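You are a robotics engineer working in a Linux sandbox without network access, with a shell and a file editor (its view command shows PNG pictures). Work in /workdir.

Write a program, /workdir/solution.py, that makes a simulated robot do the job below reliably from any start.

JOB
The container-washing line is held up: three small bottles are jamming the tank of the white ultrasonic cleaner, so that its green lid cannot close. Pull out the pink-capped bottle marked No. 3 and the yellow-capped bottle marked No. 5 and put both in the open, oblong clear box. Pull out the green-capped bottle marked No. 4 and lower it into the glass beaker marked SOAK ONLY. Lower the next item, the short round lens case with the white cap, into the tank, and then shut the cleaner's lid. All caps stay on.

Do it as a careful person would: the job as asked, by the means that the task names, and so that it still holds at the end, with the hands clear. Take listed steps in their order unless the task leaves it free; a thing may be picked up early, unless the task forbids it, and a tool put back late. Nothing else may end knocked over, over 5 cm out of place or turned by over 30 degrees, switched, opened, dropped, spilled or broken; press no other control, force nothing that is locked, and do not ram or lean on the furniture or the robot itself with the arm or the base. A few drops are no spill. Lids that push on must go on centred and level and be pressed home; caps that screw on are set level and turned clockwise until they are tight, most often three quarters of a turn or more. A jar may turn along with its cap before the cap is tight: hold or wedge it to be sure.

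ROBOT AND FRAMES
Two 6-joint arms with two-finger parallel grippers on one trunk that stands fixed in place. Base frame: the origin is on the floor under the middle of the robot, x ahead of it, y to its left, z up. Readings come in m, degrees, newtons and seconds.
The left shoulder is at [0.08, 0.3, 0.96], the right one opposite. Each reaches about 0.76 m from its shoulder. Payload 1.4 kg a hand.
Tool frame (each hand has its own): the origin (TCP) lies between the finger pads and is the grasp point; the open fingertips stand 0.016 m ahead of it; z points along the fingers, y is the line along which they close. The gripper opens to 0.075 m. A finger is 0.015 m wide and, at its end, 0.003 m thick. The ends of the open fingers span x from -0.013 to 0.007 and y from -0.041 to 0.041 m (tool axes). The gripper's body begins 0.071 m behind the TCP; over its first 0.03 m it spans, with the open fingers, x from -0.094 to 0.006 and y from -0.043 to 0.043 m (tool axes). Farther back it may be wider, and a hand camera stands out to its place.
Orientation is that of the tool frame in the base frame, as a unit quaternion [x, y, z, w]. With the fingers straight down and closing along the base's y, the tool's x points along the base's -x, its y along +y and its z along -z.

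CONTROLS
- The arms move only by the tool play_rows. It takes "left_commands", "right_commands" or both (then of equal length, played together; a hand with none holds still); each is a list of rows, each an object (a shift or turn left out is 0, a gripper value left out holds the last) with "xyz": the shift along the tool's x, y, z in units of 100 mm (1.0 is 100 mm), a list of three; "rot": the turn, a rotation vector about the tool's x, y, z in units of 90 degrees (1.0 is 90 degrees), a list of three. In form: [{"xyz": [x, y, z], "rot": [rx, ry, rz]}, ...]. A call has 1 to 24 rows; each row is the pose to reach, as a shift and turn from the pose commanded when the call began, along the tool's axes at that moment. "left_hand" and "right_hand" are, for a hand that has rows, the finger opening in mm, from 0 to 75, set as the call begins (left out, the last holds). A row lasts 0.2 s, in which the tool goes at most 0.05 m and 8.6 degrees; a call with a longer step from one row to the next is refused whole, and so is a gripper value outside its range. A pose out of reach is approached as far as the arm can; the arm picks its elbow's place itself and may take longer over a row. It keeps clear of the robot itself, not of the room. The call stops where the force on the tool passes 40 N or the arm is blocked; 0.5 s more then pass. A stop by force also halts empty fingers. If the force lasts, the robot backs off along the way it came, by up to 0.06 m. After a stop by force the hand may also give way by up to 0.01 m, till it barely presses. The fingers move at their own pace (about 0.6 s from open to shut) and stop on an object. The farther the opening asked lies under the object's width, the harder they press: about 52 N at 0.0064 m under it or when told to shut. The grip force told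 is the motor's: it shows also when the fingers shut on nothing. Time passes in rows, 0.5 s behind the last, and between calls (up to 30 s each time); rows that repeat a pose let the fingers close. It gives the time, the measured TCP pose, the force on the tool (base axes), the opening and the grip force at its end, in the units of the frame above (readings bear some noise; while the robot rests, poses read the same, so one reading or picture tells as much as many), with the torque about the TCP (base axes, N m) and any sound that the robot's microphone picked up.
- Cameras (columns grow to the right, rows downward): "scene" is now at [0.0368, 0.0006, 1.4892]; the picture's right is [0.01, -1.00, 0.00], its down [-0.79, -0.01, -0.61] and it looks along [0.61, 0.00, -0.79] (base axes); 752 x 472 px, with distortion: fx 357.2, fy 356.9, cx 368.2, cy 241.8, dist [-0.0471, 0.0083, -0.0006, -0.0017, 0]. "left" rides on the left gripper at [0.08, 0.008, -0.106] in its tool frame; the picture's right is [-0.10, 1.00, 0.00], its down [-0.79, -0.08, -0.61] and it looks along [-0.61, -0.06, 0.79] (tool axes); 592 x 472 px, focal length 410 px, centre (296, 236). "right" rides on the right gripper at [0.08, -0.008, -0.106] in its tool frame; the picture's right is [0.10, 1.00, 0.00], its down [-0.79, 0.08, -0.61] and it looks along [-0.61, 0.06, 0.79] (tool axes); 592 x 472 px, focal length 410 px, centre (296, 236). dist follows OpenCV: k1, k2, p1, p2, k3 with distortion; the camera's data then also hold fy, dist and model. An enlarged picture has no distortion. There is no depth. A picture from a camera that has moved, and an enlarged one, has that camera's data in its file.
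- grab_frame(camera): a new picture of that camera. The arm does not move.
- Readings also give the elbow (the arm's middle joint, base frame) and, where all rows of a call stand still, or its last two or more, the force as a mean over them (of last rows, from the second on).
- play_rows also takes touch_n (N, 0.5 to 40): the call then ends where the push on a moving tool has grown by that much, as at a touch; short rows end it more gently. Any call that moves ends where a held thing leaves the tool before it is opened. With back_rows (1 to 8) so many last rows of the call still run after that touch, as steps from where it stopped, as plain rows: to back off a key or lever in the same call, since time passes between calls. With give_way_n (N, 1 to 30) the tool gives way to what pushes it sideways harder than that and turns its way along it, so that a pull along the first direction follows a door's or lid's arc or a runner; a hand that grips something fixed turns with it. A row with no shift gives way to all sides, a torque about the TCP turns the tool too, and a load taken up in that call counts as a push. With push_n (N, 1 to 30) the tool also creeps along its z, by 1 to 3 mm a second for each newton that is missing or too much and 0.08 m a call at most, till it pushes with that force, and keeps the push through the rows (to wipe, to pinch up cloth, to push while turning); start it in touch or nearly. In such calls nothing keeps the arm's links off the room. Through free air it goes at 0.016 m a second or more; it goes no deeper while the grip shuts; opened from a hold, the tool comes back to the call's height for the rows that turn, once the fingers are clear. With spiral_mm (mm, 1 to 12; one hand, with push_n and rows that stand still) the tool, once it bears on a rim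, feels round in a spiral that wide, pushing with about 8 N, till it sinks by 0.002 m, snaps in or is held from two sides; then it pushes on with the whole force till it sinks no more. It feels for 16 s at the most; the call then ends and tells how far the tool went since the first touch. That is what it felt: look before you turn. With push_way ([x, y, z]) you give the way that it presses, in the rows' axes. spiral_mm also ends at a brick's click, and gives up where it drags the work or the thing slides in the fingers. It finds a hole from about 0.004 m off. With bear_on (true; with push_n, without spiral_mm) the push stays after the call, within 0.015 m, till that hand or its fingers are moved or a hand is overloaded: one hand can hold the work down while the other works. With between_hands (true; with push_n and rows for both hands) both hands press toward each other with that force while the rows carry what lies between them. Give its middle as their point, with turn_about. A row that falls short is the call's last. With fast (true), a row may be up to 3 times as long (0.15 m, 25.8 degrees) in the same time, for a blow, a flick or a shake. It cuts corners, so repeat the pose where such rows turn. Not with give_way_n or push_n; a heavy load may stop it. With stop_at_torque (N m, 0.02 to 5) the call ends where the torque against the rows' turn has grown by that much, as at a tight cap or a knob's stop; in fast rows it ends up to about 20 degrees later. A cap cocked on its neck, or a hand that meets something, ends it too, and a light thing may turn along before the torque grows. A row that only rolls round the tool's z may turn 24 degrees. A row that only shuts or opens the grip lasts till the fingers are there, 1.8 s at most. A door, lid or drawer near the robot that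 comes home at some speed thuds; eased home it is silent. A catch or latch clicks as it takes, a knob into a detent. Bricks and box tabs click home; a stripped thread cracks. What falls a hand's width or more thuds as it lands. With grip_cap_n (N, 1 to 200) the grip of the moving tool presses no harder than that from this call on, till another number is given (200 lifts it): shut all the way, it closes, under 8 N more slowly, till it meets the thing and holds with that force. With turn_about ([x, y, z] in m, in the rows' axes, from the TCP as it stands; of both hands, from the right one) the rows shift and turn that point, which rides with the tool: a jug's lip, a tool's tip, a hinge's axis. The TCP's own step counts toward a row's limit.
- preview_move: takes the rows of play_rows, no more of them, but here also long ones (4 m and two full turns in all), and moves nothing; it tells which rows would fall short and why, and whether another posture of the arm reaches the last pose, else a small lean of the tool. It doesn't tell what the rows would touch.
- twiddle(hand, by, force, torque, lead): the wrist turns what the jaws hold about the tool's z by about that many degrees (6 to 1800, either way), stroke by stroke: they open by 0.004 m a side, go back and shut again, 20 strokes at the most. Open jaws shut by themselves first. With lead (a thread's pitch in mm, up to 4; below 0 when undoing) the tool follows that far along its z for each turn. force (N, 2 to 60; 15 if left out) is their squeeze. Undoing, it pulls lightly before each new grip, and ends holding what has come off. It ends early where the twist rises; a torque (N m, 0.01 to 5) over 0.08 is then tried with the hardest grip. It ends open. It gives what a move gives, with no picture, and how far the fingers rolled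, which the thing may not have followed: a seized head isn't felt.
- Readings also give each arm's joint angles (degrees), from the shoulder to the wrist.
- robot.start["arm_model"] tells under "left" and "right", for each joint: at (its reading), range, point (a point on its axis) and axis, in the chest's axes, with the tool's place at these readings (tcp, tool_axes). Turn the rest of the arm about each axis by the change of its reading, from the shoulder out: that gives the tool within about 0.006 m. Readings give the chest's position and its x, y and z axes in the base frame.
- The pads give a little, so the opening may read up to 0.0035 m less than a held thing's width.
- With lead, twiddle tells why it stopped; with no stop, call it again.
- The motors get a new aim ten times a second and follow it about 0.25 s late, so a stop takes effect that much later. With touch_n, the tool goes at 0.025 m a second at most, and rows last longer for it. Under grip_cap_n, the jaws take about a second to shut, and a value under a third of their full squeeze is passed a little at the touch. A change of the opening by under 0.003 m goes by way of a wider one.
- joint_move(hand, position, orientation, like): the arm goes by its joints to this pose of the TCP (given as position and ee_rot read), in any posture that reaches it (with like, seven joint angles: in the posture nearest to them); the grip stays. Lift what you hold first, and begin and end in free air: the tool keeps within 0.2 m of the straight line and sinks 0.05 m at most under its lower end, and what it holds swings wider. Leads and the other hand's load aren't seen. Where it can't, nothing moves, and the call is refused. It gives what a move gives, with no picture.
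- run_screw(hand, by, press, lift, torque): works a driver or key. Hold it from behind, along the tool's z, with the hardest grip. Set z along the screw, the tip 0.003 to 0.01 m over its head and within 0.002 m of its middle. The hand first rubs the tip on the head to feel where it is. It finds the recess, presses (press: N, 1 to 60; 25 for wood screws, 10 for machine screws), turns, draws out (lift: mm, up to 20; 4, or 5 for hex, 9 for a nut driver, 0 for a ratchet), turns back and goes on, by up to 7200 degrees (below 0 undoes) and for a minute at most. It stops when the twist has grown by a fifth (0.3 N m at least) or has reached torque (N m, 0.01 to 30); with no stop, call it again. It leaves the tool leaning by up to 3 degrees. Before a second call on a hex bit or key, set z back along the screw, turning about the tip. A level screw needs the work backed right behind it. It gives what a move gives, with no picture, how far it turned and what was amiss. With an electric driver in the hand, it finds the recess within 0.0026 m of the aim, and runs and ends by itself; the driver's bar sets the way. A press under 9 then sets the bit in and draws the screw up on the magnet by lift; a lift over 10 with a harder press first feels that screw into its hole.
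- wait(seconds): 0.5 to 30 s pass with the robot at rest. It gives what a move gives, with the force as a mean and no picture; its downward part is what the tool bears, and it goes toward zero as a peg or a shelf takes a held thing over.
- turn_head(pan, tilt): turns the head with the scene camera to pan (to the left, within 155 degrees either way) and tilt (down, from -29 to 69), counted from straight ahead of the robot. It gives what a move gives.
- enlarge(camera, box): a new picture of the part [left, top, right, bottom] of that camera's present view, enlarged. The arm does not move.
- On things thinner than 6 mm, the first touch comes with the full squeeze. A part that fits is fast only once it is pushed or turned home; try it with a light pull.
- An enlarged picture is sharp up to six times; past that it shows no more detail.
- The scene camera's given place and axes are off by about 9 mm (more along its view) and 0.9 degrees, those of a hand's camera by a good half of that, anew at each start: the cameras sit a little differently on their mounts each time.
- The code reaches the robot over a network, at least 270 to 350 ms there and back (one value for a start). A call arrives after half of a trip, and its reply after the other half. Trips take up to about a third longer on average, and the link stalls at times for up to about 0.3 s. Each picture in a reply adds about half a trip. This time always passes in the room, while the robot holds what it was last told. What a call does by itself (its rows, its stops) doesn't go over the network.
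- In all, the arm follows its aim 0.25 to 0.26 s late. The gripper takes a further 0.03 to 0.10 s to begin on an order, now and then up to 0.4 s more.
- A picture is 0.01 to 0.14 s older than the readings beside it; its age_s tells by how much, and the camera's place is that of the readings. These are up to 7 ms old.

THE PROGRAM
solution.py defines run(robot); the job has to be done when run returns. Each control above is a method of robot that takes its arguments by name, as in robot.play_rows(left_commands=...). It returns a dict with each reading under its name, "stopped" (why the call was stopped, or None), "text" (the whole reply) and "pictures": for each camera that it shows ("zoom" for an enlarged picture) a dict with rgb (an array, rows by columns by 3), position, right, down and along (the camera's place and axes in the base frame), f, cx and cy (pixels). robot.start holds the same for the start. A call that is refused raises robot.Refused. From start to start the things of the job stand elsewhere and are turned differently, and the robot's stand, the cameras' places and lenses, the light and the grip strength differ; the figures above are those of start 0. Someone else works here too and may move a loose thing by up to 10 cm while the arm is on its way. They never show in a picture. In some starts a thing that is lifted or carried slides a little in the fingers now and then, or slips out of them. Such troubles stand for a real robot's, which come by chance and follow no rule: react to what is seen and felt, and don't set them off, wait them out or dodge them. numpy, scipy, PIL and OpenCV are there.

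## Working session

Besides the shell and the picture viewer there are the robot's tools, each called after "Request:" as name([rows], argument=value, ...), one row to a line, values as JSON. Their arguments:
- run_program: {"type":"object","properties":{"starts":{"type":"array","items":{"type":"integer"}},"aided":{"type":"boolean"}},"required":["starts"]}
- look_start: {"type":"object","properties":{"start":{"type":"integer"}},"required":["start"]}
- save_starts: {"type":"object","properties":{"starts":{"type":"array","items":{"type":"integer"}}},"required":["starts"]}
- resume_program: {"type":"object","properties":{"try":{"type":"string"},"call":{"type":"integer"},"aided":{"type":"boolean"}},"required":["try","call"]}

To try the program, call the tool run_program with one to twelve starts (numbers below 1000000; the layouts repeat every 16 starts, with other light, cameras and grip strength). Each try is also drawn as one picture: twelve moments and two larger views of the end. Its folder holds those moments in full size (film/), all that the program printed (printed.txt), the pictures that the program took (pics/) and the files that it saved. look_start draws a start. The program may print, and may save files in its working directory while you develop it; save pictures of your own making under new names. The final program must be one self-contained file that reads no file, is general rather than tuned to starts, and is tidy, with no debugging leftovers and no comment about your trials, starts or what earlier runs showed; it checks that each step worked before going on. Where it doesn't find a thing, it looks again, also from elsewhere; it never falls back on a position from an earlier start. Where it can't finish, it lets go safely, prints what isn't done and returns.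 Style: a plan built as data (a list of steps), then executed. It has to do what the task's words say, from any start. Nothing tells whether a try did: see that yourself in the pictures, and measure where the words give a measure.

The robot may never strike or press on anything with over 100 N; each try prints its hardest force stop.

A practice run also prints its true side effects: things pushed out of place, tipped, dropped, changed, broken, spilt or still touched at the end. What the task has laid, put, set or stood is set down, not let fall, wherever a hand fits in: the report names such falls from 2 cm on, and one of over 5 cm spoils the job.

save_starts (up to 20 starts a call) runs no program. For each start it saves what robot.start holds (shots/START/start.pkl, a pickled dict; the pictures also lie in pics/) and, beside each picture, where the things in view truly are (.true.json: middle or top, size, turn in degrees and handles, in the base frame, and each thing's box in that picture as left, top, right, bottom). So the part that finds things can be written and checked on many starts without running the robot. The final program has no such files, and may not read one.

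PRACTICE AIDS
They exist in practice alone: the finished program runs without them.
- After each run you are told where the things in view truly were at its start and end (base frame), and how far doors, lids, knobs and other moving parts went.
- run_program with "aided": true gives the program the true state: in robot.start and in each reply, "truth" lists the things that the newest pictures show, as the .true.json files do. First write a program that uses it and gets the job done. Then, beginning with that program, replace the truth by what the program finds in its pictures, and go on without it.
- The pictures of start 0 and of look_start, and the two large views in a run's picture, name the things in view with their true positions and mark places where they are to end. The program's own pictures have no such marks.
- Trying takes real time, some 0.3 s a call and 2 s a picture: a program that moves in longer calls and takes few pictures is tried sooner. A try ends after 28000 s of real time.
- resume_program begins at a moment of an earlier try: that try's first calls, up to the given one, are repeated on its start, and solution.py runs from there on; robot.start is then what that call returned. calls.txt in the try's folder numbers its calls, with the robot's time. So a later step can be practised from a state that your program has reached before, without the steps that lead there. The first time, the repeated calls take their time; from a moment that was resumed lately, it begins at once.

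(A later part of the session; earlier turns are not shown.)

View /workdir/dev/views/endC.png

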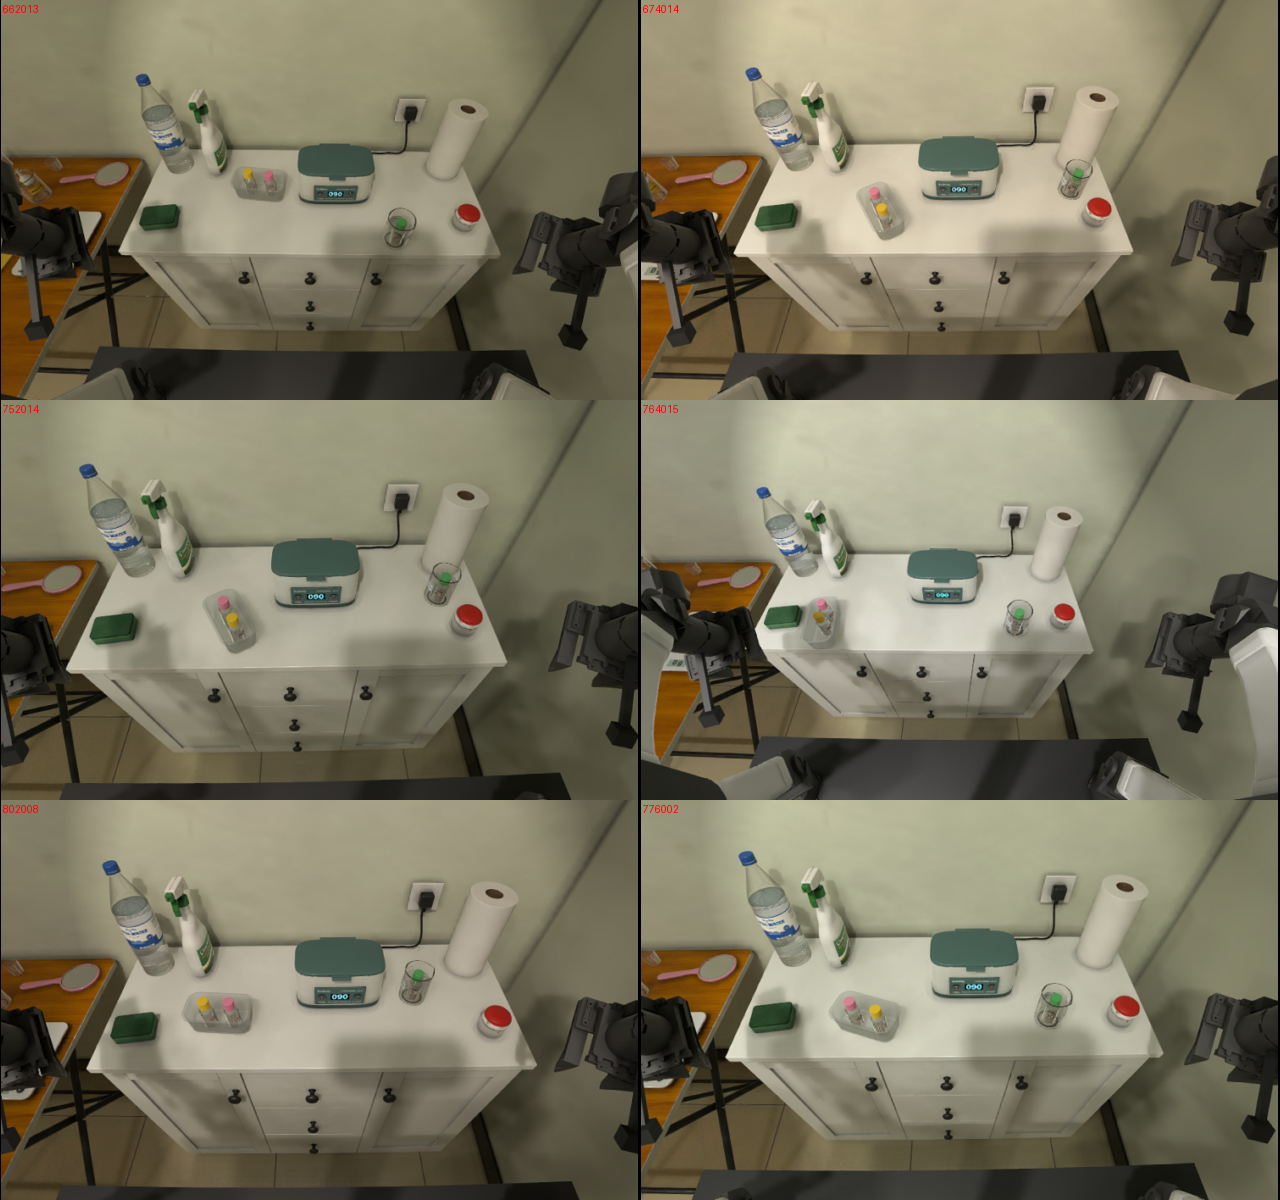

